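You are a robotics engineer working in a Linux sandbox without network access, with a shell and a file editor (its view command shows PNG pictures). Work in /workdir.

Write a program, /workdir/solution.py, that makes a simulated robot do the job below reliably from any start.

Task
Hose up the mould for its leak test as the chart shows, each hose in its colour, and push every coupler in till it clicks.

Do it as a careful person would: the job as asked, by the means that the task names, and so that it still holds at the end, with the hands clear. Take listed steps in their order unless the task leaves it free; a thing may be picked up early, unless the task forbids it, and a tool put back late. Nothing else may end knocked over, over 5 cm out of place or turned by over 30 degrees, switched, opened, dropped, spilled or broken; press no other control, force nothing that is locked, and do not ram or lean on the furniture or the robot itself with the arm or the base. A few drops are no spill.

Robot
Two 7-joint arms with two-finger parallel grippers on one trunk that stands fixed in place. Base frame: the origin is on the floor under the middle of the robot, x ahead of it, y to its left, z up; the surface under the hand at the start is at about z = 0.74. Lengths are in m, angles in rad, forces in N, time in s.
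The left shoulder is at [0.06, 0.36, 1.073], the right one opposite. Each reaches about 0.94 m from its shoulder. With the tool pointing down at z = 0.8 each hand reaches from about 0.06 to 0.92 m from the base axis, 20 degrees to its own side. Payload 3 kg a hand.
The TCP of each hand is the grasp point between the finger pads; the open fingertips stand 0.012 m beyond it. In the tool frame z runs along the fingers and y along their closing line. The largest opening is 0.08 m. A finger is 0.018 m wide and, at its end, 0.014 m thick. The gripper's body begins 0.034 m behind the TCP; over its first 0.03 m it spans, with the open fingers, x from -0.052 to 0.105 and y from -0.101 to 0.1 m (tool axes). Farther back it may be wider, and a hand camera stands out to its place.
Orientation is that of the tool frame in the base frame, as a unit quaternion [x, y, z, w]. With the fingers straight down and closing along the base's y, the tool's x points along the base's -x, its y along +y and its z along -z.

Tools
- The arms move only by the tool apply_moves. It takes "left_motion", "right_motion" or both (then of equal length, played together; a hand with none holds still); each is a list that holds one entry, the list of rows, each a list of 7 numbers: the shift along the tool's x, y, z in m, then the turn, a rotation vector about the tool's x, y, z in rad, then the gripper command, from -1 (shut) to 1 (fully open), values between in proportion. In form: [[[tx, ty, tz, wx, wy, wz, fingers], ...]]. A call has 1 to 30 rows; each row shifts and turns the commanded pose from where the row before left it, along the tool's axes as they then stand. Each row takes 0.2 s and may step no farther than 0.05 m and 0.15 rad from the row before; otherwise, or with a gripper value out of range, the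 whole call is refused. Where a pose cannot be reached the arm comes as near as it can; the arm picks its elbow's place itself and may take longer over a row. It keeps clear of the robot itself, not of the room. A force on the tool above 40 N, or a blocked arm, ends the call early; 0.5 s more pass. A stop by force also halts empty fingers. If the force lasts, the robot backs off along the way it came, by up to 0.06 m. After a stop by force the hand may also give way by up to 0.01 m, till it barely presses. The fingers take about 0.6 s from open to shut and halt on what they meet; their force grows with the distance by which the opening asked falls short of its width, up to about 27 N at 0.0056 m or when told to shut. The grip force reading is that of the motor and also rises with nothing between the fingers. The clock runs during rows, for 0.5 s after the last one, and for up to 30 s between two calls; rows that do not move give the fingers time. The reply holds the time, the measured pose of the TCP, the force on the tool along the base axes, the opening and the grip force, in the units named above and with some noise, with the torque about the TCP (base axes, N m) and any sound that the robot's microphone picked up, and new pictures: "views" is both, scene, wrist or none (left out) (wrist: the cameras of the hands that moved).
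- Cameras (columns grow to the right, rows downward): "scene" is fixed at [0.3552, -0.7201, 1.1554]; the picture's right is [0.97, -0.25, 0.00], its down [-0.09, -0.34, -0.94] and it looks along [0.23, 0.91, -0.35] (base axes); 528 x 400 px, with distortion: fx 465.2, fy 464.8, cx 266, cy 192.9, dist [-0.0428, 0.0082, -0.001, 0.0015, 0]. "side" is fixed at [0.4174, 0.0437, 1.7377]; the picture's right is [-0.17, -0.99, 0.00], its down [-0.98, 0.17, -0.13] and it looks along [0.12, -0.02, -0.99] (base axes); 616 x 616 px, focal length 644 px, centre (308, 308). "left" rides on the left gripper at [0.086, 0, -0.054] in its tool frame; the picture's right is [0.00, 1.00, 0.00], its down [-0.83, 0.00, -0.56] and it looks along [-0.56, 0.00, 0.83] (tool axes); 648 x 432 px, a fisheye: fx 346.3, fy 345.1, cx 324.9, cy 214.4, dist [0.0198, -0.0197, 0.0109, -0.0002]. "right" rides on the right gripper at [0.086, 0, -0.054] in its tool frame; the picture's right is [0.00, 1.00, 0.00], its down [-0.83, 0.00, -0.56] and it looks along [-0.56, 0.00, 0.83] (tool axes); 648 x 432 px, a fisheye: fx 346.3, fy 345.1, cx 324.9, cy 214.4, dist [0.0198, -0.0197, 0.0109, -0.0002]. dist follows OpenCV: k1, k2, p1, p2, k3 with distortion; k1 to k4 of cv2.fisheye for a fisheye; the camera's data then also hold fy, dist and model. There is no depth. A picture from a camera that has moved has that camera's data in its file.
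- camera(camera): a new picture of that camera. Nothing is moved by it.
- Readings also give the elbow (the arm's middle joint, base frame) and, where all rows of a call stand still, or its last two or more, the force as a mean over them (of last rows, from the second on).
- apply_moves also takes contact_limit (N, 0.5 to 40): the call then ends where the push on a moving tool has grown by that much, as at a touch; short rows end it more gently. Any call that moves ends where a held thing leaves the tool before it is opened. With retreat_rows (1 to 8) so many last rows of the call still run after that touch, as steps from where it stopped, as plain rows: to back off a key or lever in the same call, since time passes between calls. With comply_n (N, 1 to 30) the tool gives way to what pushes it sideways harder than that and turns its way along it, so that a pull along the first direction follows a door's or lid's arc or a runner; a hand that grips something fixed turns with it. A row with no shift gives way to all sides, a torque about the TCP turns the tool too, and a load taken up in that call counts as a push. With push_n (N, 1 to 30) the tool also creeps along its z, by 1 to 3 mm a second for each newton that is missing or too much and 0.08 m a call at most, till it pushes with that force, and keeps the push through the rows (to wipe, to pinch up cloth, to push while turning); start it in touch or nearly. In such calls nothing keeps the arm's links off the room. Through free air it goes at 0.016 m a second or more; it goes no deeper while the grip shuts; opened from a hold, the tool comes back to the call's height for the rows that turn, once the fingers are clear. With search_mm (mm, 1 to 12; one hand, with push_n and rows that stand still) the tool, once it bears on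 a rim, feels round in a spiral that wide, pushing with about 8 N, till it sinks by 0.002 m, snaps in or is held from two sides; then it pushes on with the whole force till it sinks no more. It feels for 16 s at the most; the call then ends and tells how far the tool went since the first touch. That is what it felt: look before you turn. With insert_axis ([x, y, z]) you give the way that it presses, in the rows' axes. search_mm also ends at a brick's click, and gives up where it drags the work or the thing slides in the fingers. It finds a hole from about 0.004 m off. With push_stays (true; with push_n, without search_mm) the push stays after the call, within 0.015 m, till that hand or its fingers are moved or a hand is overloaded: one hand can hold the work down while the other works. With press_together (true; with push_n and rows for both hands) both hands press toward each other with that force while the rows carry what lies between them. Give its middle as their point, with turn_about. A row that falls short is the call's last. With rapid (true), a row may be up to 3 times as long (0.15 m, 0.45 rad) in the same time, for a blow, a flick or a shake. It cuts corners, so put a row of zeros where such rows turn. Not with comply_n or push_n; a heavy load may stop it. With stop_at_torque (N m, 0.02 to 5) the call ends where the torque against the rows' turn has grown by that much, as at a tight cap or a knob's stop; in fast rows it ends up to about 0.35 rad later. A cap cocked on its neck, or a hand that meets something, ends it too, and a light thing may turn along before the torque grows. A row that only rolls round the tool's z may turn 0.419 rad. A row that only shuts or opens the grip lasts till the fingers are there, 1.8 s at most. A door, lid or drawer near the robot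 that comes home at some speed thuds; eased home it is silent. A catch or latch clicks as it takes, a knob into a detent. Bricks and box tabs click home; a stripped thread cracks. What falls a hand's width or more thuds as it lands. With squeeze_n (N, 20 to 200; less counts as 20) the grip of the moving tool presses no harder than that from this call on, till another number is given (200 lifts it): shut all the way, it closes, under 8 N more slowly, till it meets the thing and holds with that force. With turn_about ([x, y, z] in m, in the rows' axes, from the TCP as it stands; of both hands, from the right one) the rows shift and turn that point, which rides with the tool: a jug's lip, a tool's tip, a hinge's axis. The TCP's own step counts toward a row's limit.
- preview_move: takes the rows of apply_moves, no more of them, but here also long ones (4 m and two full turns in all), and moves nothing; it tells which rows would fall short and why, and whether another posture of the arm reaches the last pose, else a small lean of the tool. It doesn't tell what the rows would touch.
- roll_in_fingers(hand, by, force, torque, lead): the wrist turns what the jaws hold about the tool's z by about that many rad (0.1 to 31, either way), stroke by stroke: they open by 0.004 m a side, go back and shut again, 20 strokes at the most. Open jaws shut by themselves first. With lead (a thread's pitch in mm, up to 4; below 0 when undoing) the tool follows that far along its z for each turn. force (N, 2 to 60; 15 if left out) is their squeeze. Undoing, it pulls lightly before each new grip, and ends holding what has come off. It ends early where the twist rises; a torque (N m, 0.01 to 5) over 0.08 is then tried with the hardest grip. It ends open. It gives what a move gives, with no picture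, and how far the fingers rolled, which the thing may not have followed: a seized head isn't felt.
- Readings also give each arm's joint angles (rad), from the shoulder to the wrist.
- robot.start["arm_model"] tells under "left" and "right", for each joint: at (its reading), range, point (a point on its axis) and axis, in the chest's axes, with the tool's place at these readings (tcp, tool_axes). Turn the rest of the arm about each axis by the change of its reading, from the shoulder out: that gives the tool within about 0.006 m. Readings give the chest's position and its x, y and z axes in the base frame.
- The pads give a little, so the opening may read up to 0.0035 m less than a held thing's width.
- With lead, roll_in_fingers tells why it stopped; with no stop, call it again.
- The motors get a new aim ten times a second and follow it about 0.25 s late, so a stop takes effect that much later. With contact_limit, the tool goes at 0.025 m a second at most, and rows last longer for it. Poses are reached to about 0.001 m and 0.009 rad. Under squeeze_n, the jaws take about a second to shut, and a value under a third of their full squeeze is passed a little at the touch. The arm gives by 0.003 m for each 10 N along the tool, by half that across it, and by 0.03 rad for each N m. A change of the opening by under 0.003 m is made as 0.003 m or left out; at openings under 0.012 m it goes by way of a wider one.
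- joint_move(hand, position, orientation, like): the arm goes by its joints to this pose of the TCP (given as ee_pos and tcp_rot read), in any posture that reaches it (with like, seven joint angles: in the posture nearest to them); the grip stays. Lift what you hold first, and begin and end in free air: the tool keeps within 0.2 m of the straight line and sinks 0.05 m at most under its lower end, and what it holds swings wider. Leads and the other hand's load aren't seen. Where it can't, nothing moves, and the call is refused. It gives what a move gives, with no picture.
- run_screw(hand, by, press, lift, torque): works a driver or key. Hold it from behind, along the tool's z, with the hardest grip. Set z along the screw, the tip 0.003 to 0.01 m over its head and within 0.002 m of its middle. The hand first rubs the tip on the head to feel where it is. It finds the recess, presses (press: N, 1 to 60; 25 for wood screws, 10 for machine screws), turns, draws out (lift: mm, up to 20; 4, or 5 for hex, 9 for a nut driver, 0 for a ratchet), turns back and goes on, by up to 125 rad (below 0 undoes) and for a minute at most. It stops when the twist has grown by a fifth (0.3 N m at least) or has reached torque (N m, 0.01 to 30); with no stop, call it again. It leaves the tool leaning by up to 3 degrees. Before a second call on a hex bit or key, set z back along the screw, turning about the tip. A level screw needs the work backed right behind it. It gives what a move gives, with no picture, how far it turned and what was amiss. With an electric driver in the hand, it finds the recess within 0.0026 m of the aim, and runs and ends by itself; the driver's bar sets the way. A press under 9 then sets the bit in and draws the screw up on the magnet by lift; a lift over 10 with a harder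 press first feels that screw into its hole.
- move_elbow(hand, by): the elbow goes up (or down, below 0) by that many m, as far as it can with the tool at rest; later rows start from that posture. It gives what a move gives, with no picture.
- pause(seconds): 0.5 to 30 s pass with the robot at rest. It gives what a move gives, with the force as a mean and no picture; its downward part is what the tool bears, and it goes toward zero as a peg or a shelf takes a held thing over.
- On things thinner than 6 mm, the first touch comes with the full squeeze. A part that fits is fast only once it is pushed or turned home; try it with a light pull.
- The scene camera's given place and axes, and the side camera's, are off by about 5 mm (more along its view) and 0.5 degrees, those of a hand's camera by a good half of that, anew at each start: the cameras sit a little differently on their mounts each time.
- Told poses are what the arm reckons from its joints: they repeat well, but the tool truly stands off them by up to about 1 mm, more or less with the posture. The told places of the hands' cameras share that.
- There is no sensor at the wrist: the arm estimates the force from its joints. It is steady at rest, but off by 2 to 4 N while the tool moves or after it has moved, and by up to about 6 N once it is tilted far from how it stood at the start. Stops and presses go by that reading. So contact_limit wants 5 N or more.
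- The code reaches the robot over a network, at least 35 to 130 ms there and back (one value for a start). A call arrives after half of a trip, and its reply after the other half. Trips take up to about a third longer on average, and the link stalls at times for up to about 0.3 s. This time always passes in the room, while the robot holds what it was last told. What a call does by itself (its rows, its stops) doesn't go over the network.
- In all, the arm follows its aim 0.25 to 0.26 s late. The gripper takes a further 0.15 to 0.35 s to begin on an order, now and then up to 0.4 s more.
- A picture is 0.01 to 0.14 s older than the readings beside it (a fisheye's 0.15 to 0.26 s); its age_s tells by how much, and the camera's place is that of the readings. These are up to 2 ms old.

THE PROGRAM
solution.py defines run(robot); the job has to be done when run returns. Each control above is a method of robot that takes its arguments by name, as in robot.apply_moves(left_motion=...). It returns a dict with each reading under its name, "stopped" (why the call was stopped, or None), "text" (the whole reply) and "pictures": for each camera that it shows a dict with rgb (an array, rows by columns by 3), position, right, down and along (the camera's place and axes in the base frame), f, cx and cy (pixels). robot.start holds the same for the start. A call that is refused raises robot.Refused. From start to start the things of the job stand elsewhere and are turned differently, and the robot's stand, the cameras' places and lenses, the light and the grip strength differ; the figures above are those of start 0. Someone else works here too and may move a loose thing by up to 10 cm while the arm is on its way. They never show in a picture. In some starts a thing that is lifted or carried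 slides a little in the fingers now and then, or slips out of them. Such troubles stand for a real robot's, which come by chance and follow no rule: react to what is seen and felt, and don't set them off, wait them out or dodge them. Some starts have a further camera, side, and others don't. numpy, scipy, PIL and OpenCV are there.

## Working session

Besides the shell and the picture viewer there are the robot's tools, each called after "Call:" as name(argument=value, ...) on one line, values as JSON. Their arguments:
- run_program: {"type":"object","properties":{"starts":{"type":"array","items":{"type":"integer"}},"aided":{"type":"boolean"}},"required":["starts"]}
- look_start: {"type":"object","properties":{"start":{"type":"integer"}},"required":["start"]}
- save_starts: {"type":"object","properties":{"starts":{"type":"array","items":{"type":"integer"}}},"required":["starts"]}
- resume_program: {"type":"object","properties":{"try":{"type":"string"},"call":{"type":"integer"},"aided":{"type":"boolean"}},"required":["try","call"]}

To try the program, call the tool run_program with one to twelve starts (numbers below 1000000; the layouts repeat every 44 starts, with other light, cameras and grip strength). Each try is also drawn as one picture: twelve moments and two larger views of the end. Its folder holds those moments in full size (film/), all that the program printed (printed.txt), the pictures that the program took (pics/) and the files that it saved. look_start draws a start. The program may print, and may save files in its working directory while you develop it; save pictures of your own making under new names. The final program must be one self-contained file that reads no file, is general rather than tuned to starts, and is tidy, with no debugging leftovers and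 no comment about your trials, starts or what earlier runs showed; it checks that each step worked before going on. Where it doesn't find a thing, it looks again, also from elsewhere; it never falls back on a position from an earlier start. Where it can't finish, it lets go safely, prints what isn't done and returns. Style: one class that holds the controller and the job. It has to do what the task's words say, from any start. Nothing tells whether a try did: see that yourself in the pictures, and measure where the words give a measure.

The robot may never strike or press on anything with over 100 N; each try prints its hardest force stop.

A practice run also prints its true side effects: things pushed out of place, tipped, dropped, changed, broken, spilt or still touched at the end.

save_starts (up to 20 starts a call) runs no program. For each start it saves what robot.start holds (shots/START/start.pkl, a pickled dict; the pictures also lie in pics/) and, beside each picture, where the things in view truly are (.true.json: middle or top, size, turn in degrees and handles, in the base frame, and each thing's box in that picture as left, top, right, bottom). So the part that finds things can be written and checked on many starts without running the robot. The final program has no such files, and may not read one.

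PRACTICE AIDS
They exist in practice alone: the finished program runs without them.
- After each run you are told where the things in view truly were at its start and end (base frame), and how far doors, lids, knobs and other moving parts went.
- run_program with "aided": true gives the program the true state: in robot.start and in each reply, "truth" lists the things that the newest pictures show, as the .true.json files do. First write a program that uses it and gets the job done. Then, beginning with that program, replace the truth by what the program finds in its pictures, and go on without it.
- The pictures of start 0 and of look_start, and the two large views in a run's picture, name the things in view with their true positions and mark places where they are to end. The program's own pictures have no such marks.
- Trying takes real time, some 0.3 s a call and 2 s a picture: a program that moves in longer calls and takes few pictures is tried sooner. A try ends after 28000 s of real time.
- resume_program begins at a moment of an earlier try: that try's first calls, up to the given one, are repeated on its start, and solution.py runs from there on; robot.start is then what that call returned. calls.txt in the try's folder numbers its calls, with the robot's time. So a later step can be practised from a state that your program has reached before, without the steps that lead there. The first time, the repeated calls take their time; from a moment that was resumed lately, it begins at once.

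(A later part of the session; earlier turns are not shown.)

View /workdir/tmp/m_side_0.png

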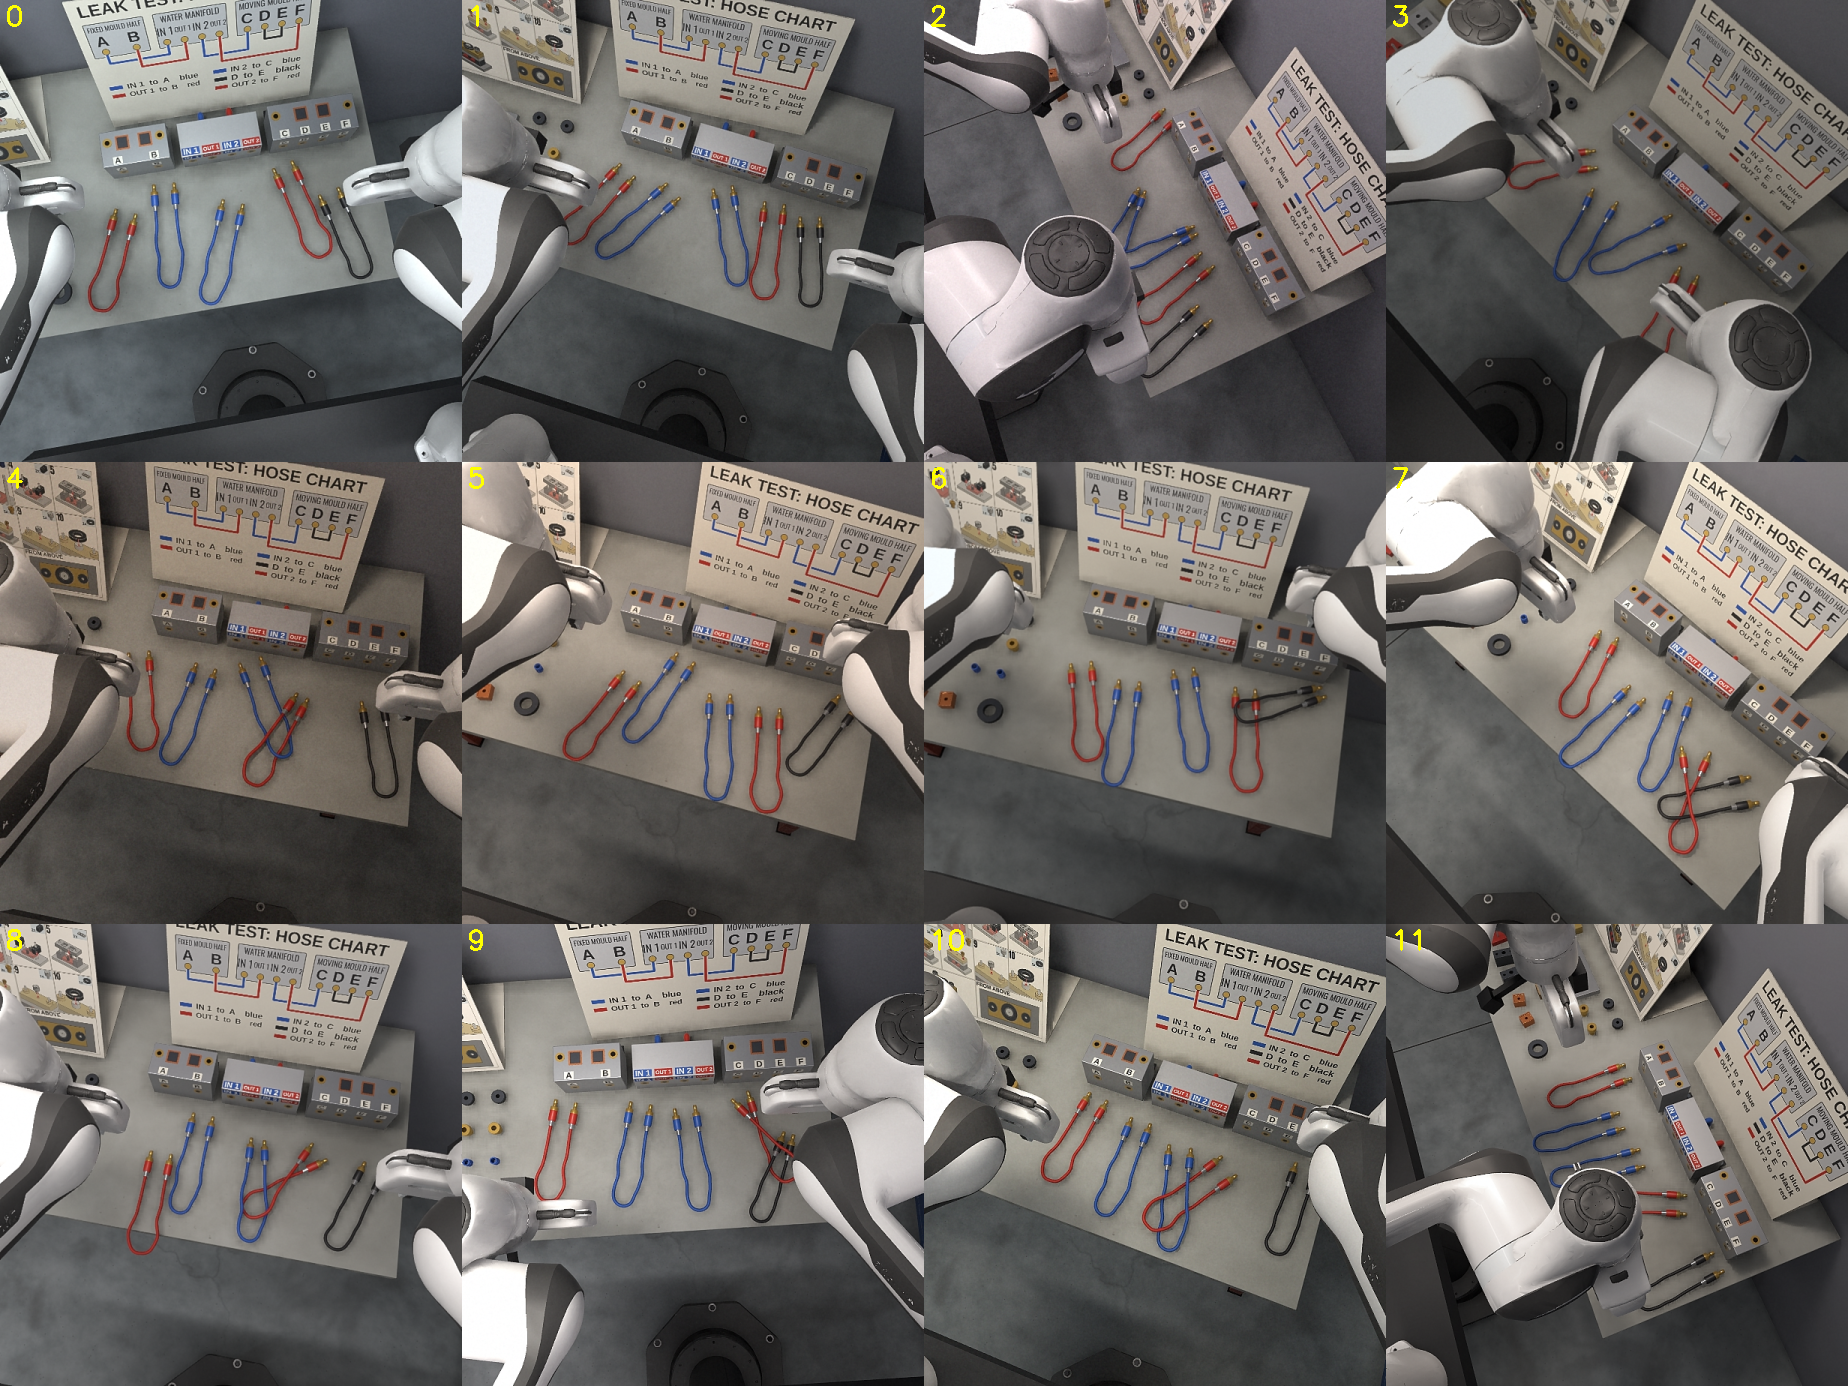

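View /workdir/tmp/m_side_12.png

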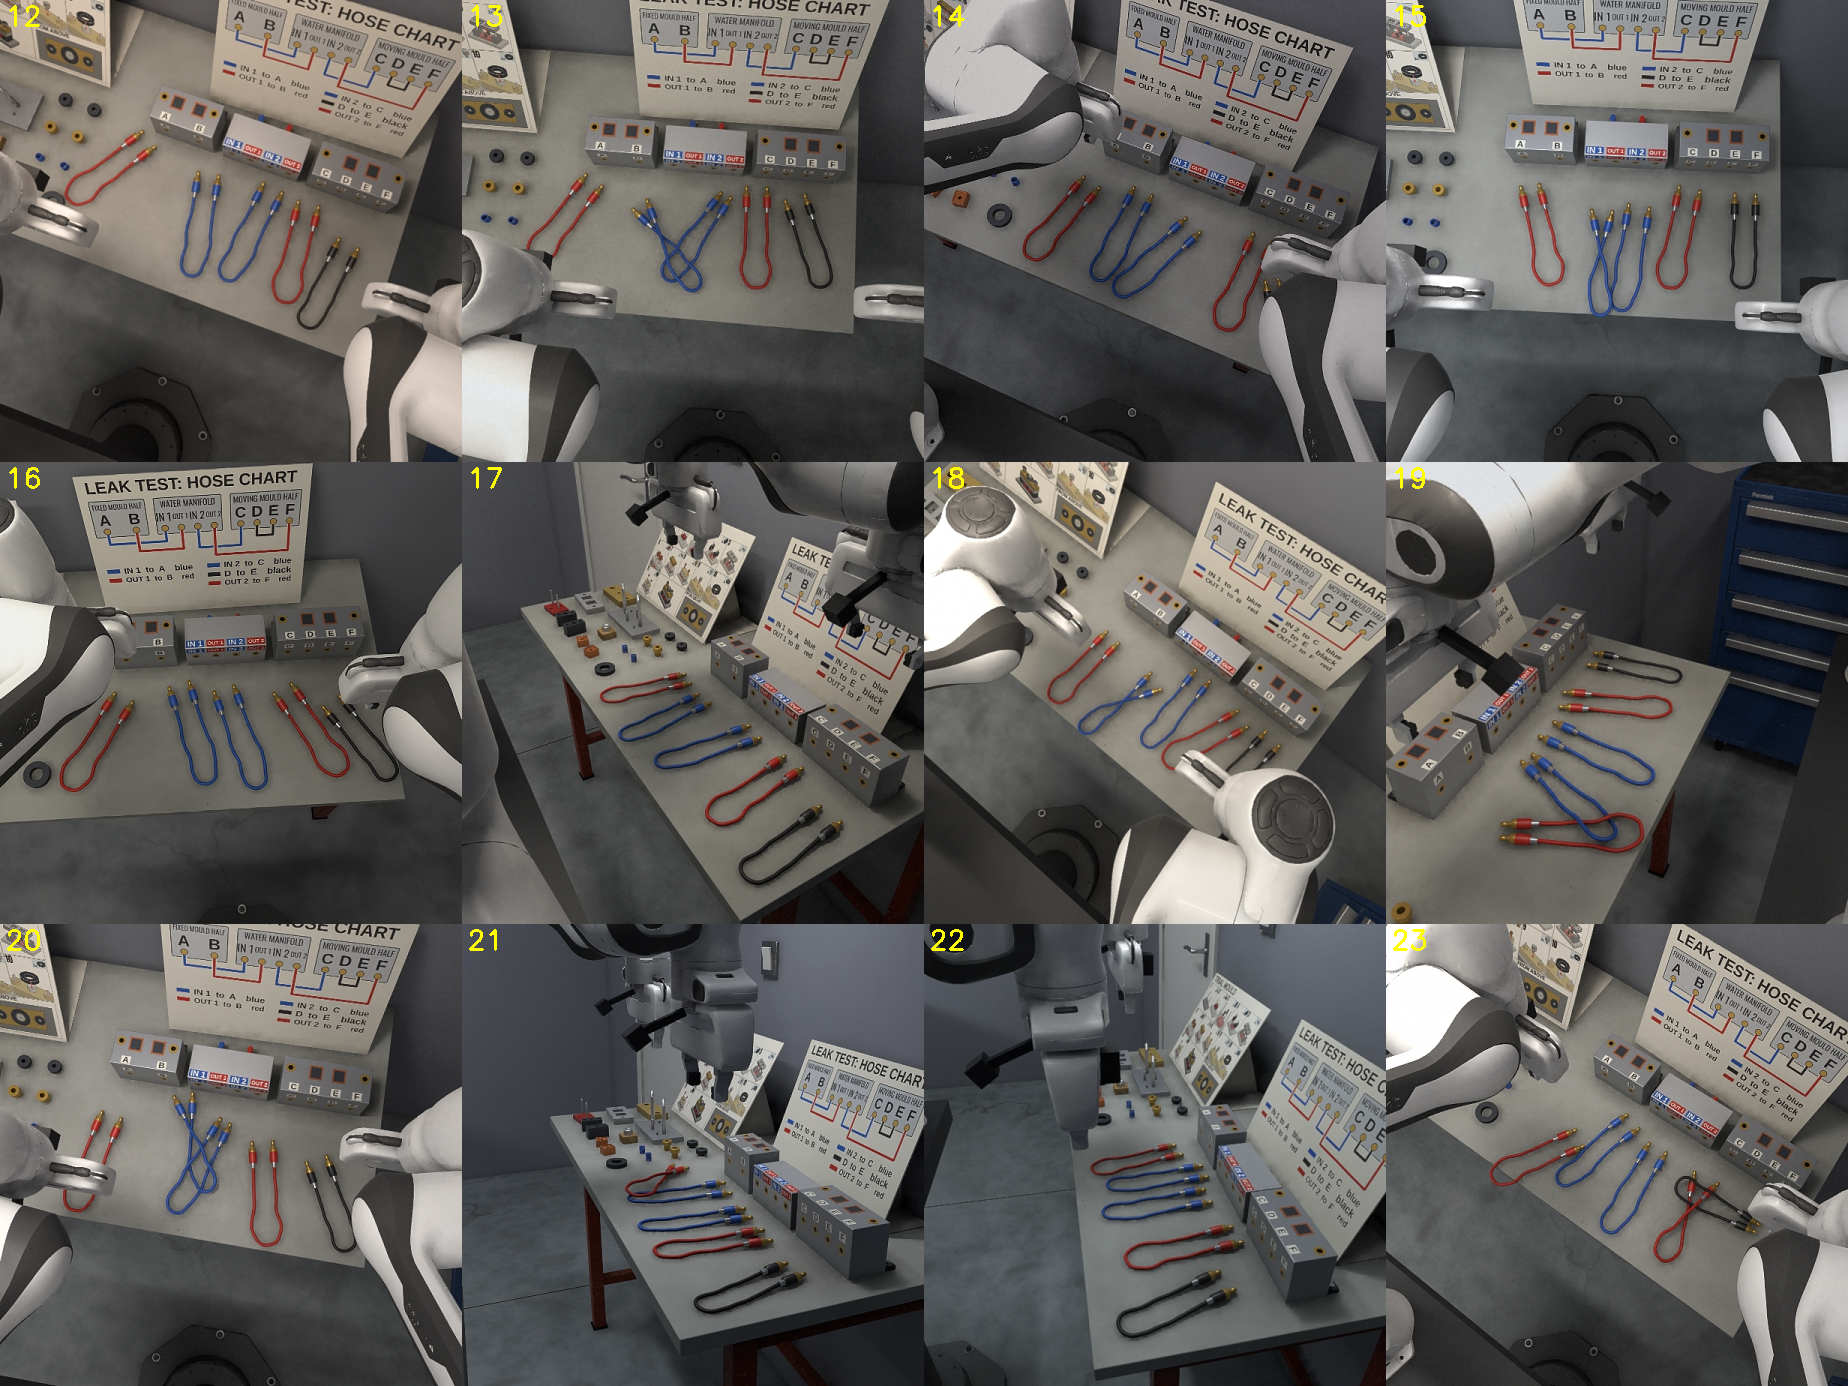

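View /workdir/tmp/m_side_24.png

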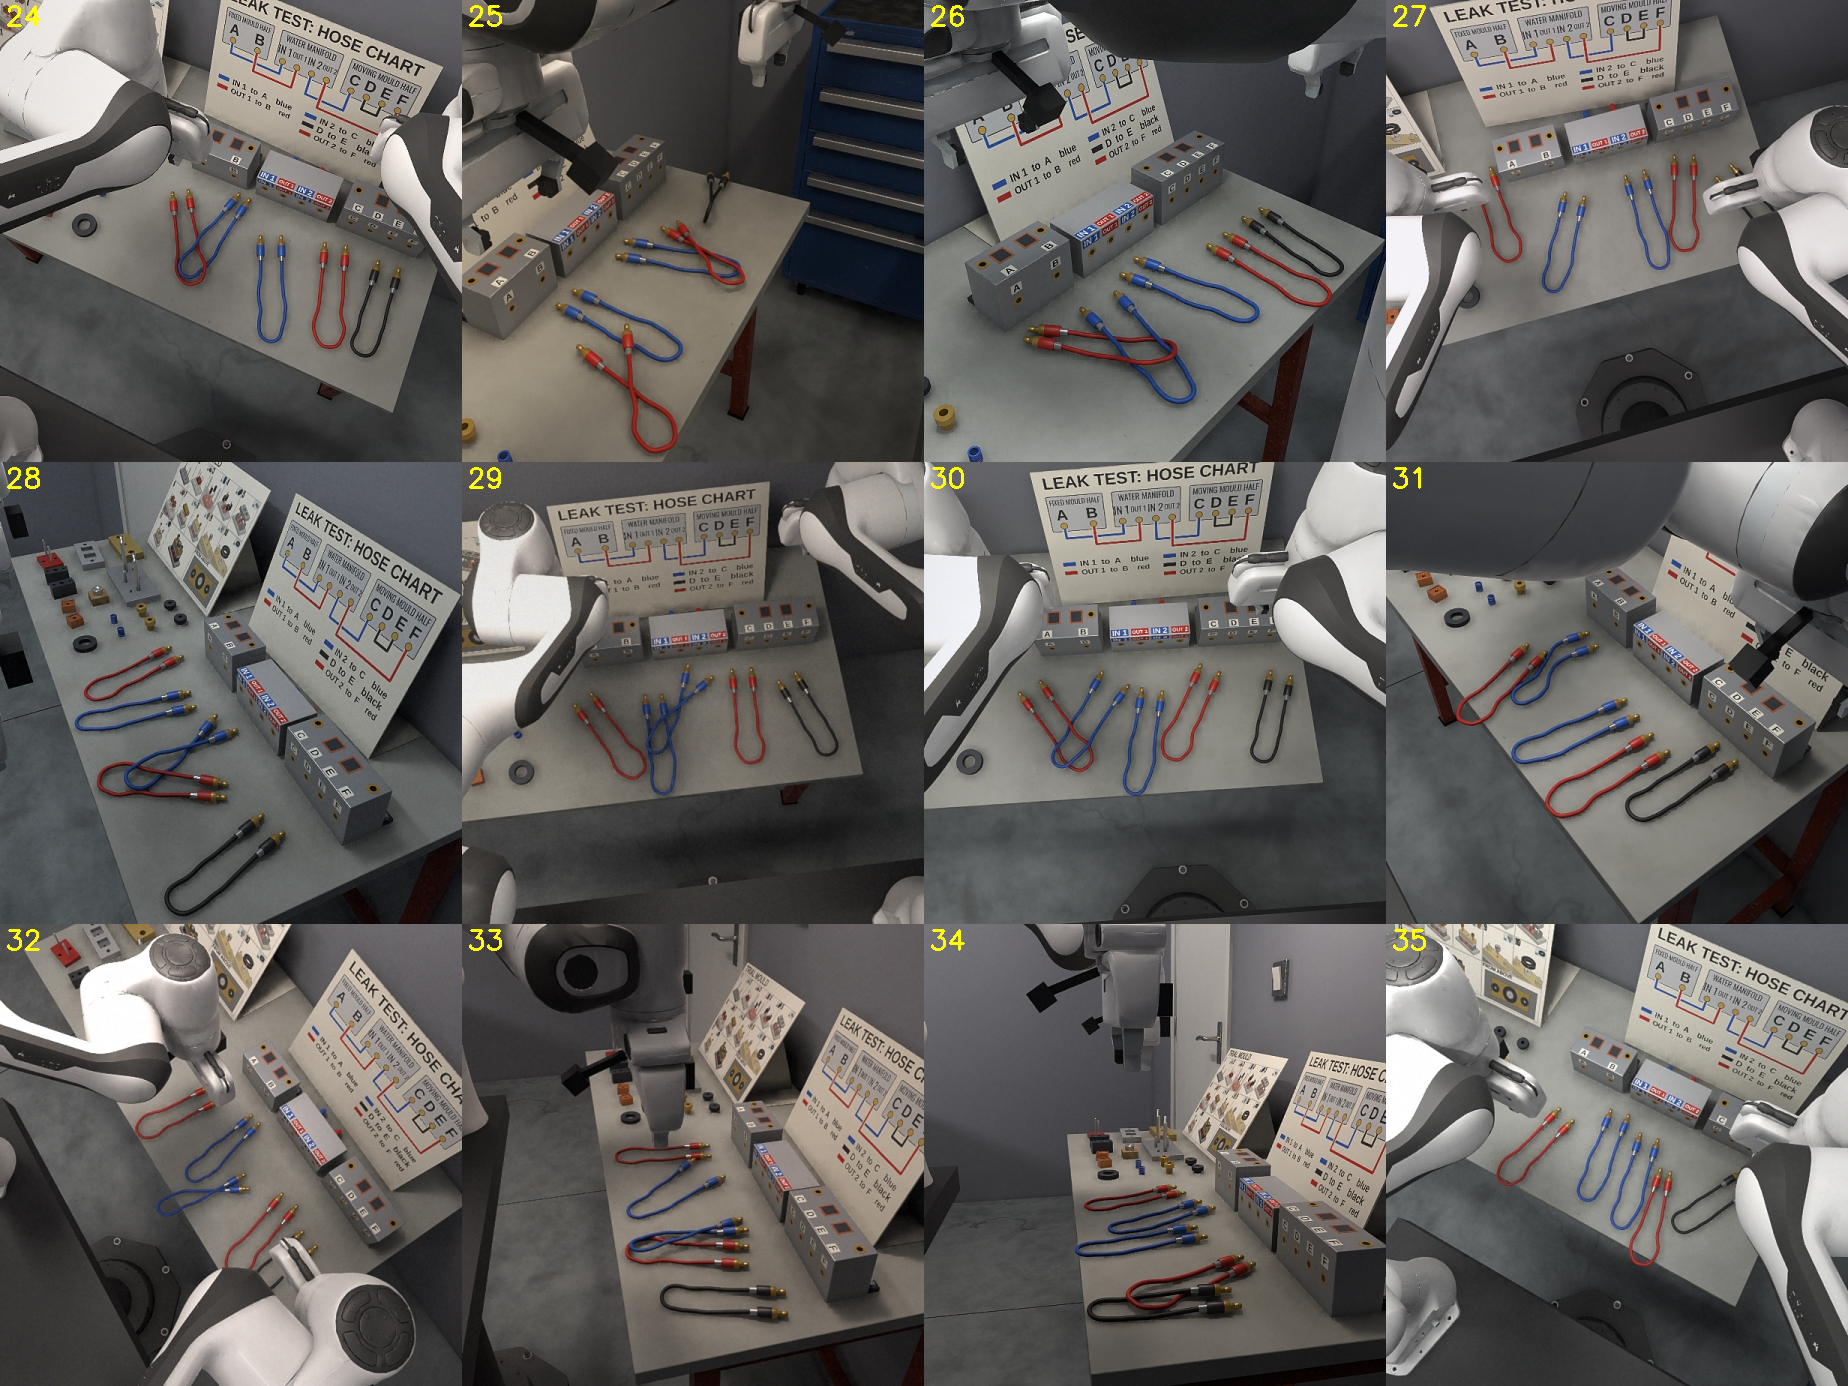

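View /workdir/tmp/m_side_36.png

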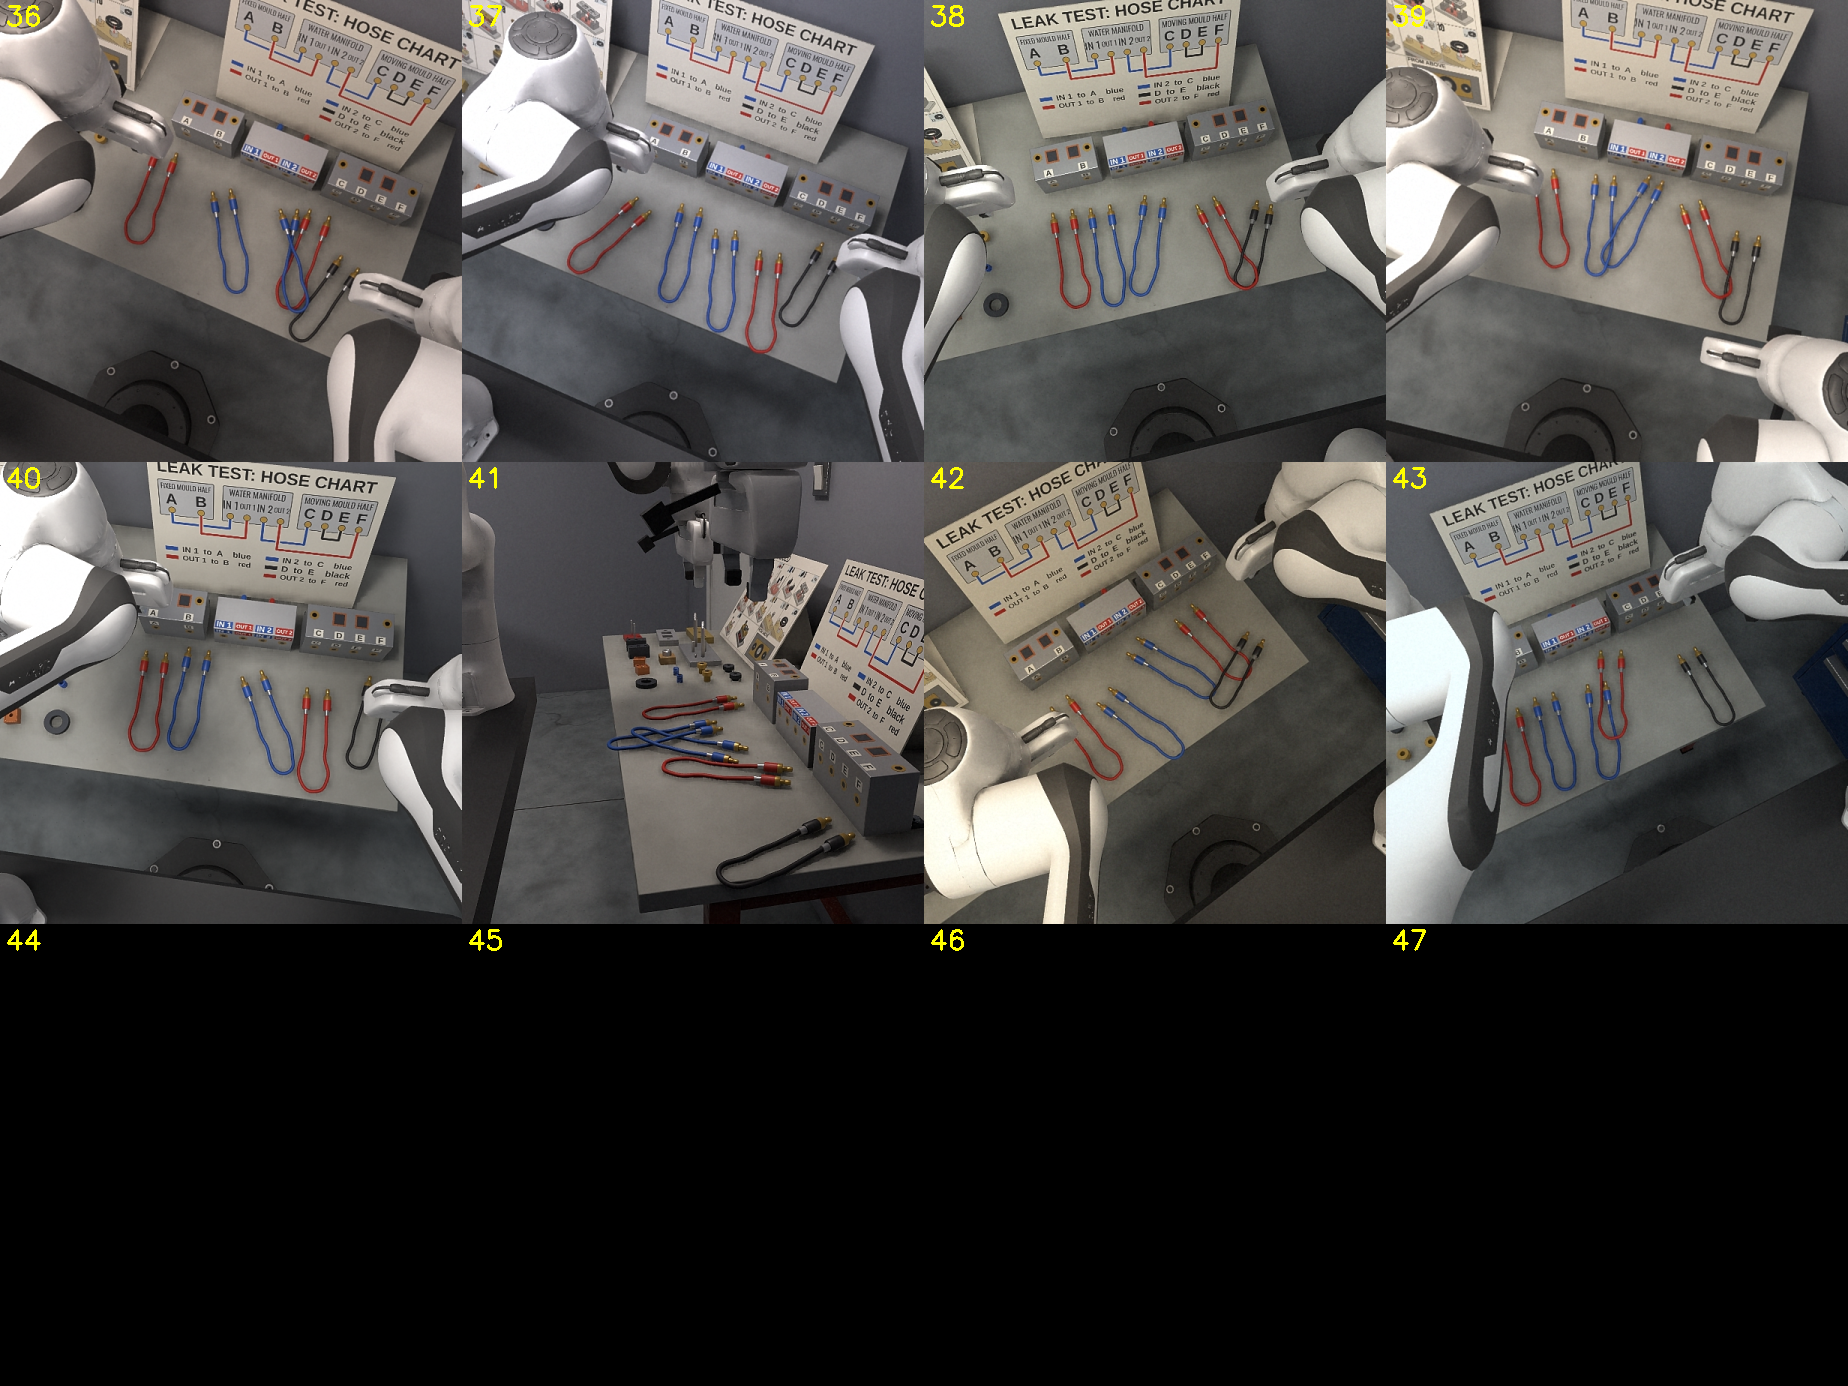

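```bash
cd /workdir; python3 -c "
import json,glob,pickle,numpy as np
names=set()
for s in range(44):
    T={}
    for f in glob.glob(f'shots/{s}/pics/*.true.json'):
        for t in json.load(open(f))['things']:
            names.add(t['name'])
            T[(t['name'],tuple(t.get('centre',[])))]=t
    c=[t for t in T.values() if 'coupler' in t['name']]
    c.sort(key=lambda t:-t['centre'][1])
    st=pickle.load(open(f'shots/{s}/start.pkl','rb'))
    print(s,len(c),'x %.2f-%.2f y %.2f-%.2f'%(min(t['centre'][0] for t in c),max(t['centre'][0] for t in c),c[-1]['centre'][1],c[0]['centre'][1]),'z',sorted(set(t['centre'][2] for t in c)),'tilt',sorted(set(t['tilt'] for t in c)),'yaw',min(t['yaw'] for t in c),max(t['yaw'] for t in c),st['chest position'], [t['centre'] for t in T.values() if 'bush' in t['name']])
print(names)
"
python3 -c "
import cv2,numpy as np
a=cv2.imread('/workdir/shots/0/pics/000_right.png');b=cv2.imread('/workdir/shots/26/pics/000_side.png')
cv2.imwrite('/workdir/tmp/a.png',np.vstack([cv2.resize(a[80:340,280:648],None,fx=3,fy=3,interpolation=cv2.INTER_CUBIC),cv2.resize(b[230:500,40:408],None,fx=3,fy=3,interpolation=cv2.INTER_CUBIC)]))"
```

```text
0 10 x 0.56-0.64 y -0.22-0.25 z [0.748] tilt [90] yaw -114.0 -76.0 [0.0001, -0.0001, 1.073] [[0.62, 0.38, 0.753]]
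1 10 x 0.64-0.69 y -0.12-0.35 z [0.748] tilt [90] yaw -121.0 -63.0 [-0.0, -0.0, 1.073] []
2 10 x 0.64-0.80 y -0.28-0.26 z [0.748] tilt [88, 89, 90] yaw -92.0 -43.0 [-0.0002, 0.0, 1.0731] []
3 10 x 0.65-0.73 y -0.24-0.27 z [0.748, 0.749] tilt [90, 92] yaw -127.0 111.0 [0.0, 0.0, 1.0731] []
4 10 x 0.63-0.70 y -0.15-0.38 z [0.748, 0.749] tilt [83, 85, 90] yaw -116.0 -61.0 [0.0, -0.0, 1.0729] []
5 10 x 0.61-0.69 y -0.21-0.27 z [0.748] tilt [90] yaw -114.0 -76.0 [-0.0001, -0.0, 1.0731] []
6 10 x 0.57-0.67 y -0.14-0.34 z [0.748, 0.749] tilt [83, 87, 90] yaw -155.0 -69.0 [-0.0, -0.0, 1.073] []
7 10 x 0.65-0.74 y -0.17-0.28 z [0.748] tilt [87, 88, 90, 91] yaw -126.0 138.0 [0.0001, 0.0002, 1.0731] []
8 10 x 0.63-0.73 y -0.20-0.26 z [0.748, 0.749, 0.75] tilt [85, 87, 90, 98] yaw -110.0 64.0 [0.0002, -0.0001, 1.0731] []
9 10 x 0.65-0.75 y -0.17-0.31 z [0.748, 0.749] tilt [85, 87, 90, 95] yaw -118.0 131.0 [-0.0002, 0.0001, 1.0731] []
10 10 x 0.63-0.69 y -0.22-0.28 z [0.748, 0.749] tilt [85, 90] yaw -124.0 -75.0 [-0.0, -0.0, 1.0729] []
11 10 x 0.62-0.70 y -0.38-0.16 z [0.748] tilt [90] yaw -115.0 -84.0 [-0.0002, 0.0001, 1.0731] []
12 10 x 0.68-0.76 y -0.33-0.18 z [0.748] tilt [90] yaw -121.0 -79.0 [-0.0, 0.0001, 1.073] []
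13 10 x 0.68-0.74 y -0.11-0.36 z [0.748, 0.749] tilt [85, 86, 90, 94] yaw -123.0 143.0 [0.0, 0.0001, 1.0728] []
14 10 x 0.53-0.62 y -0.21-0.26 z [0.748] tilt [90] yaw -114.0 -55.0 [-0.0002, -0.0001, 1.073] [[0.62, 0.38, 0.753]]
15 10 x 0.67-0.73 y -0.26-0.21 z [0.748, 0.749] tilt [88, 90, 96] yaw -100.0 105.0 [0.0001, -0.0001, 1.073] []
16 10 x 0.56-0.63 y -0.23-0.25 z [0.748] tilt [90] yaw -120.0 -58.0 [0.0001, -0.0, 1.0728] [[0.62, 0.38, 0.753]]
17 10 x 0.54-0.58 y -0.26-0.26 z [0.748] tilt [90] yaw -102.0 -81.0 [-0.0001, -0.0001, 1.0731] [[0.57, 0.38, 0.753]]
18 10 x 0.61-0.69 y -0.24-0.23 z [0.748, 0.749] tilt [89, 90, 96] yaw -112.0 87.0 [0.0001, 0.0001, 1.0729] []
19 10 x 0.50-0.59 y -0.19-0.27 z [0.748] tilt [87, 90] yaw -115.0 -63.0 [-0.0001, -0.0003, 1.0731] [[0.57, 0.43, 0.753]]
20 10 x 0.65-0.76 y -0.17-0.31 z [0.748, 0.75] tilt [87, 88, 90, 96] yaw -112.0 127.0 [-0.0002, -0.0001, 1.0729] []
21 10 x 0.63-0.69 y -0.34-0.19 z [0.748, 0.749] tilt [85, 90, 92] yaw -100.0 147.0 [-0.0, -0.0001, 1.0728] []
22 10 x 0.68-0.74 y -0.33-0.11 z [0.748] tilt [90] yaw -89.0 -73.0 [0.0001, -0.0, 1.073] []
23 10 x 0.56-0.68 y -0.12-0.30 z [0.748, 0.749, 0.75] tilt [81, 83, 89, 90, 98] yaw -179.0 115.0 [-0.0, 0.0, 1.073] []
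24 10 x 0.58-0.65 y -0.19-0.28 z [0.748] tilt [87, 90] yaw -103.0 -55.0 [-0.0001, -0.0002, 1.0729] []
25 10 x 0.57-0.68 y -0.25-0.26 z [0.748, 0.749, 0.75, 0.754] tilt [78, 85, 90, 91, 92, 94, 95] yaw -95.0 77.0 [0.0, -0.0001, 1.073] []
26 10 x 0.51-0.59 y -0.28-0.17 z [0.748, 0.749] tilt [84, 86, 89, 90] yaw -106.0 -54.0 [-0.0, -0.0001, 1.0731] [[0.57, 0.33, 0.753]]
27 10 x 0.61-0.76 y -0.34-0.21 z [0.748] tilt [90] yaw -118.0 -64.0 [-0.0, 0.0001, 1.0729] [[0.67, 0.28, 0.753]]
28 10 x 0.65-0.73 y -0.12-0.38 z [0.748, 0.749, 0.75] tilt [85, 90, 97] yaw -127.0 124.0 [0.0, -0.0001, 1.073] []
29 10 x 0.53-0.59 y -0.22-0.25 z [0.748, 0.749] tilt [85, 89, 90, 94] yaw -93.0 72.0 [0.0001, 0.0001, 1.073] [[0.57, 0.38, 0.753]]
30 10 x 0.57-0.62 y -0.22-0.32 z [0.748, 0.749] tilt [85, 88, 90] yaw -128.0 -56.0 [0.0, 0.0, 1.0729] [[0.62, 0.43, 0.753]]
31 10 x 0.52-0.64 y -0.20-0.22 z [0.748] tilt [90] yaw -100.0 -68.0 [0.0, 0.0, 1.0729] [[0.62, 0.38, 0.753]]
32 10 x 0.52-0.62 y -0.21-0.24 z [0.748, 0.75] tilt [87, 90, 96] yaw -95.0 88.0 [0.0, -0.0003, 1.0728] [[0.62, 0.38, 0.753]]
33 10 x 0.56-0.61 y -0.36-0.11 z [0.748, 0.749] tilt [86, 90, 93] yaw -109.0 108.0 [0.0001, -0.0, 1.073] []
34 10 x 0.61-0.68 y -0.27-0.20 z [0.748, 0.749] tilt [87, 90] yaw -94.0 -63.0 [0.0001, -0.0, 1.0731] []
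35 10 x 0.50-0.58 y -0.13-0.32 z [0.748] tilt [90] yaw -119.0 -74.0 [0.0001, 0.0, 1.0732] []
36 10 x 0.60-0.68 y -0.31-0.16 z [0.748, 0.749] tilt [85, 90, 92] yaw -103.0 130.0 [0.0001, 0.0, 1.073] [[0.67, 0.28, 0.753]]
37 10 x 0.56-0.62 y -0.23-0.22 z [0.748] tilt [90] yaw -115.0 -73.0 [-0.0002, 0.0, 1.0732] [[0.62, 0.38, 0.753]]
38 10 x 0.58-0.66 y -0.32-0.13 z [0.748, 0.749] tilt [86, 90] yaw -120.0 -77.0 [0.0001, -0.0001, 1.073] [[0.67, 0.28, 0.753]]
39 10 x 0.67-0.75 y -0.30-0.18 z [0.748, 0.749] tilt [85, 86, 89, 90] yaw -109.0 -59.0 [0.0001, -0.0002, 1.073] []
40 10 x 0.54-0.59 y -0.33-0.18 z [0.748] tilt [90] yaw -101.0 -63.0 [0.0, -0.0, 1.073] [[0.57, 0.33, 0.753]]
41 10 x 0.51-0.60 y -0.27-0.24 z [0.748, 0.749] tilt [85, 89, 90] yaw -127.0 -69.0 [-0.0001, 0.0001, 1.073] [[0.57, 0.38, 0.753]]
42 10 x 0.53-0.68 y -0.33-0.12 z [0.748, 0.749] tilt [85, 86, 90] yaw -156.0 -65.0 [-0.0, -0.0, 1.0731] []
43 10 x 0.50-0.59 y -0.18-0.29 z [0.748] tilt [90] yaw -115.0 -88.0 [0.0001, 0.0001, 1.073] [[0.57, 0.43, 0.753]]
{'hose chart', 'guide bush', 'red coupler', 'blue coupler', 'locating ring', 'blue hose', 'black hose', 'return spring', 'red hose', 'black coupler'}
```

View /workdir/tmp/a.png

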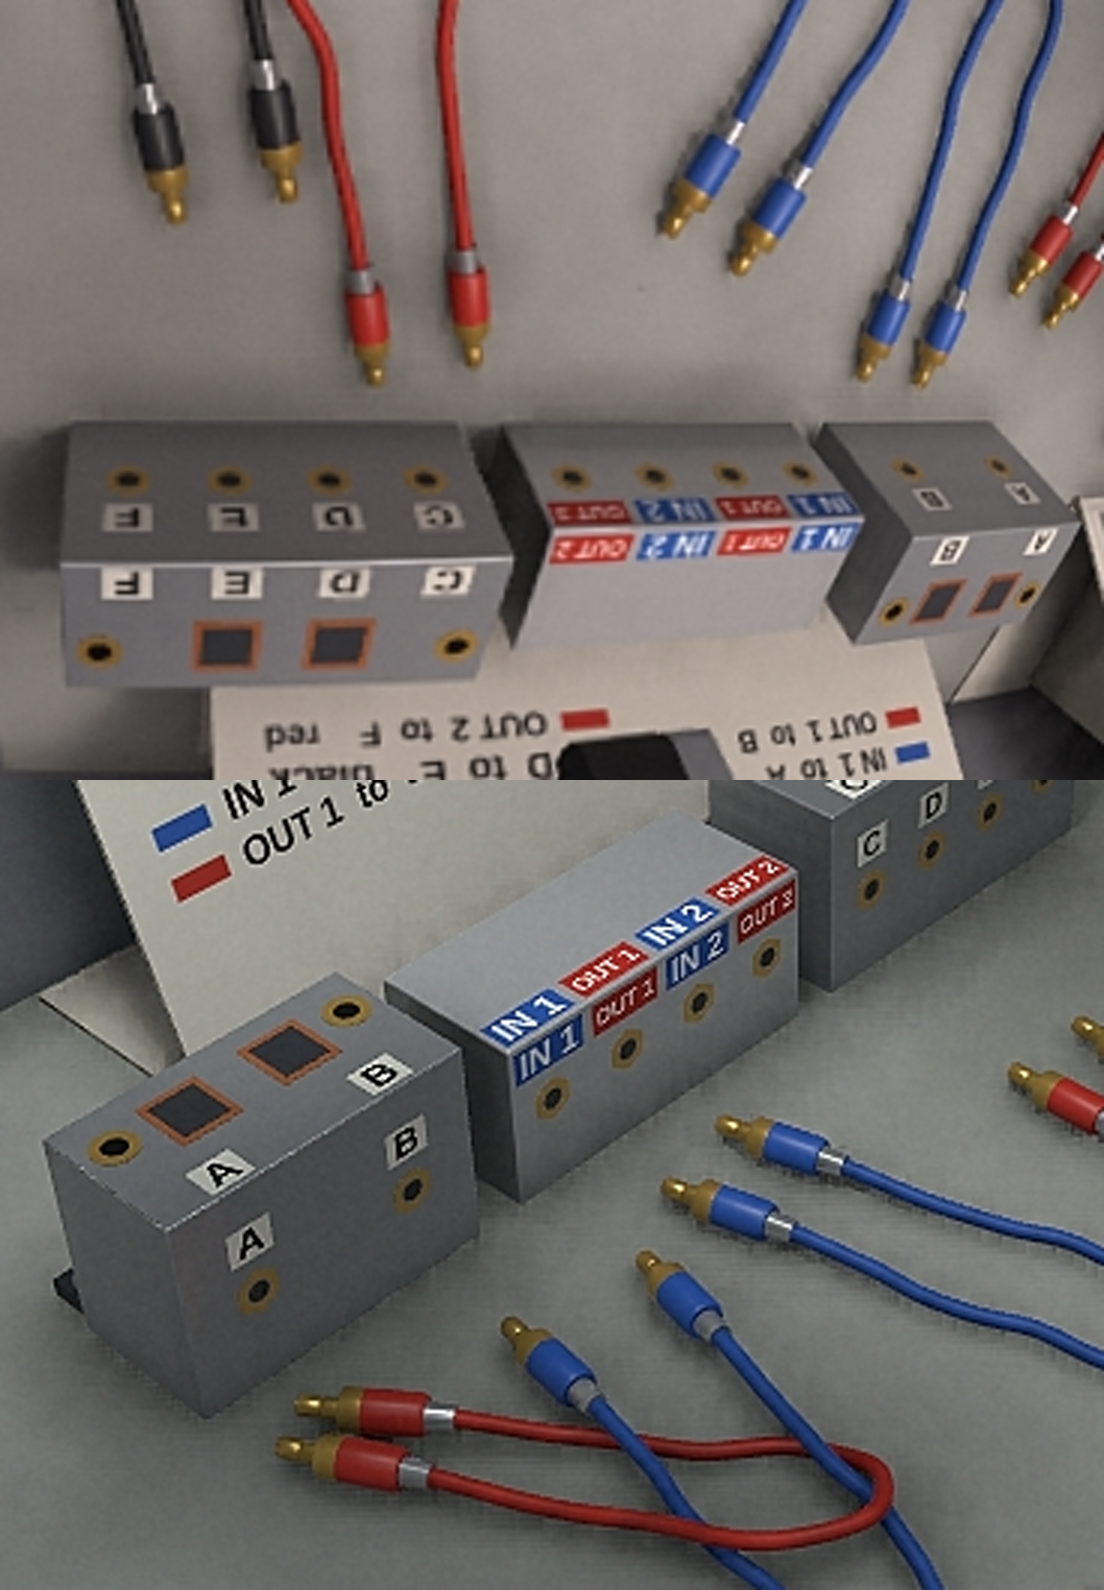

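```bash
mkdir -p /workdir/dev; cd /workdir; cat > dev/lib.py <<'EOF'
import numpy as np, cv2, pickle, json, glob
def axes(p):
    R=np.array([p['right'],p['down'],p['along']],float).T
    u,_,v=np.linalg.svd(R); return u@v
def project(p,X):
    X=np.asarray(X,float); c=(X-p['position'])@axes(p)
    m=p.get('model'); fy=p.get('fy',p['f'])
    if m=='fisheye':
        r=np.hypot(c[...,0],c[...,1])+1e-12; th=np.arctan2(r,c[...,2]); k=p['dist']
        d=th*(1+k[0]*th**2+k[1]*th**4+k[2]*th**6+k[3]*th**8)/r
        return np.stack([p['cx']+p['f']*d*c[...,0],p['cy']+fy*d*c[...,1]],-1)
    x=c[...,0]/c[...,2];y=c[...,1]/c[...,2]
    if m=='radial':
        k1,k2,p1,p2,k3=p['dist'];r2=x*x+y*y;s=1+k1*r2+k2*r2**2+k3*r2**3
        x,y=x*s+2*p1*x*y+p2*(r2+2*x*x),y*s+p1*(r2+2*y*y)+2*p2*x*y
    return np.stack([p['cx']+p['f']*x,p['cy']+fy*y],-1)
def ray(p,uv):
    uv=np.asarray(uv,float).reshape(-1,1,2);K=np.array([[p['f'],0,p['cx']],[0,p.get('fy',p['f']),p['cy']],[0,0,1]])
    m=p.get('model')
    n=cv2.fisheye.undistortPoints(uv,K,np.array(p['dist'])) if m=='fisheye' else cv2.undistortPoints(uv,K,np.array(p.get('dist',[0.]*5),float))
    d=np.c_[n.reshape(-1,2),np.ones(len(n))]@axes(p).T
    return d/np.linalg.norm(d,axis=1,keepdims=True)
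def tri(obs):
    A=np.zeros((3,3));b=np.zeros(3)
    for p,uv in obs:
        d=ray(p,uv)[0];M=np.eye(3)-np.outer(d,d);A+=M;b+=M@p['position']
    return np.linalg.solve(A,b)
def onz(p,uv,z):
    d=ray(p,uv);return p['position']+d*((z-p['position'][2])/d[:,2])[:,None]
def start(s): return pickle.load(open(f'/workdir/shots/{s}/start.pkl','rb'))
def truth(s):
    T={}
    for f in glob.glob(f'/workdir/shots/{s}/pics/*.true.json'):
        for t in json.load(open(f))['things']: T[(t['name'],tuple(t.get('centre',[])))]=t
    return list(T.values())
def save(name,rgb,z=1):
    if z!=1: rgb=cv2.resize(rgb,None,fx=z,fy=z,interpolation=cv2.INTER_CUBIC if z>1 else cv2.INTER_AREA)
    cv2.imwrite(f'/workdir/tmp/{name}.png',rgb[...,::-1])
def grid(ims,n):
    ims=list(ims)
    while len(ims)%n: ims.append(np.zeros_like(ims[0]))
    return np.vstack([np.hstack(ims[i:i+n]) for i in range(0,len(ims),n)])
EOF
cd dev; python3 -c "
from lib import *
np.set_printoptions(precision=4,suppress=True)
p=start(0)['pictures']['right']
f=lambda u,v:(u/3+280-.33,v/3+80-.33)
b=onz(p,[f(75,423),f(462,423),f(503,423),f(803,423),f(822,423),f(993,423)],0.74);print(b)
x=b[:,0].mean()
def onx(uv,x):
    d=ray(p,uv);return p['position']+d*((x-p['position'][0])/d[:,0])[:,None]
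print(onx([f(*q) for q in [(128,480),(230,480),(329,480),(426,480),(570,476),(653,475),(730,473),(800,472),(907,469),(999,466)]],x))
print(onx([f(*q) for q in [(62,562),(512,557),(555,527),(865,520),(915,535),(1078,523)]],x))
for s in range(44):
    for t in truth(s):
        if t['name']=='hose chart': print(s,t)
" | head -40
```

```text
[[ 0.6988 -0.2585  0.74  ]
 [ 0.6986 -0.0829  0.74  ]
 [ 0.6987 -0.0627  0.74  ]
 [ 0.6994  0.1095  0.74  ]
 [ 0.6995  0.1226  0.74  ]
 [ 0.7005  0.2605  0.74  ]]
[[ 0.6992 -0.2348  0.7799]
 [ 0.6992 -0.1928  0.7799]
 [ 0.6992 -0.1514  0.7802]
 [ 0.6992 -0.1096  0.7807]
 [ 0.6992 -0.0425  0.7794]
 [ 0.6992 -0.0006  0.7799]
 [ 0.6992  0.0417  0.7798]
 [ 0.6992  0.0832  0.7805]
 [ 0.6992  0.1556  0.7809]
 [ 0.6992  0.229   0.7814]]
[[ 0.6992 -0.2592  0.8296]
 [ 0.6992 -0.0851  0.8299]
 [ 0.6992 -0.061   0.8128]
 [ 0.6992  0.1015  0.8174]
 [ 0.6992  0.1259  0.83  ]
 [ 0.6992  0.2541  0.8317]]
5 {'name': 'hose chart', 'centre': [0.912, -0.022, 0.883], 'size': [0.42, 0.117, 0.287], 'yaw': -95.0, 'tilt': 0, 'foot_top_z': [0.74, 1.027], 'box': [-5, 247, 275, 455]}
```

```bash
cd /workdir; cat > dev/base.py <<'EOF'
import pickle, numpy as np
from scipy.spatial.transform import Rotation as Rot
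np.set_printoptions(precision=4,suppress=True,linewidth=150)
def tool(yaw=0.,tilt=0.,flip=False,roll=0.):
    R=np.diag([-1.,1,-1])
    if flip: R=R@Rot.from_euler('z',np.pi).as_matrix()
    return Rot.from_euler('z',yaw).as_matrix()@Rot.from_euler('x',roll).as_matrix()@Rot.from_euler('y',-tilt).as_matrix()@R
class B:
    def __init__(s,robot):
        s.r=robot;s.last=dict(robot.start);s.grip={'left':1.,'right':1.};s.n=0
    def pose(s,h): return np.array(s.last[h+'_ee_pos']),Rot.from_quat(s.last[h+'_tcp_rot']).as_matrix()
    def note(s,rep,h,tag=''):
        s.last.update(rep)
        print(tag,'t',rep.get('t'),h,rep[h+'_ee_pos'],'F',rep[h+'_wrist_force'],'T',rep[h+'_wrist_torque'],'w',rep[h+'_grip_width'],rep[h+'_grip_force'],'stop',rep['stopped'],{k:v for k,v in rep.items() if not k.startswith(('left_','right_','chest')) and k not in('t','text','pictures','stopped','truth')})
        return rep
    def rows(s,h,rows,tag='',**k):
        return s.note(s.r.apply_moves(**{h+'_motion':[[list(map(float,r)) for r in rows]]},**k),h,tag)
    def go(s,h,p,R=None,g=None,step=.04,hold=1,tag='',**k):
        p0,R0=s.pose(h);R=R0 if R is None else R
        if g is not None:s.grip[h]=g
        w=Rot.from_matrix(R0.T@R).as_rotvec();d=np.array(p)-p0
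        n=int(max(1,np.ceil(np.linalg.norm(d)/step),np.ceil(np.linalg.norm(w)/.14)))
        rows=[[*((R0@Rot.from_rotvec(w*i/n).as_matrix()).T@d/n),*(w/n),s.grip[h]] for i in range(n)]+[[0]*6+[s.grip[h]]]*hold
        for i in range(0,len(rows),30): rep=s.rows(h,rows[i:i+30],tag,**k)
        return rep
    def fingers(s,h,w,**k):
        s.grip[h]=float(np.clip(w/.04-1,-1,1));return s.rows(h,[[0]*6+[s.grip[h]]]*3,'fingers',**k)
    def shot(s,cam,name):
        rep=s.r.camera(camera=cam);p=dict(rep['pictures'][cam]);p['state']={k:v for k,v in s.last.items() if k not in('pictures','truth')};p['truth']=rep.get('truth')
        pickle.dump(p,open(f'{name}.pkl','wb'));return p
EOF
cat > dev/e1.py <<'EOF'
def run(robot):
    b=B(robot);h='right'
    b.go(h,[.42,-.42,1.0],tool(),tag='a')
    b.shot('scene','hand1')
    b.go(h,[.42,-.42,1.0],tool(np.pi/2),tag='a')
    b.shot('scene','hand2')
    b.go(h,[.60,-.17,.86],tool(0,.3),tag='b')
    print(b.shot(h,'v1').keys())
    b.go(h,[.62,-.17,.82],tool(0,.5),tag='b')
    b.shot(h,'v2')
    b.go(h,[.60,-.12,.80],tool(0,0),tag='b')
    b.shot(h,'v3')
    b.go(h,[.60,-.12,.92],tool(0,-.5),tag='b')
    b.shot(h,'v4')
    b.fingers(h,.016)
    b.shot(h,'v5')
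    b.fingers(h,0)
    r=b.shot(h,'v6')
    print(b.last['text'])
    print(robot.preview_move(right_motion=[[[0,0,0,0,0,3.14,1]]])['text'])
    print(robot.preview_move(right_motion=[[[0,0,0,0,0,-3.14,1]]])['text'])
    print(robot.camera(camera='right')['text'])
EOF
cat dev/base.py dev/e1.py > solution.py
```

```text
(no output)
```

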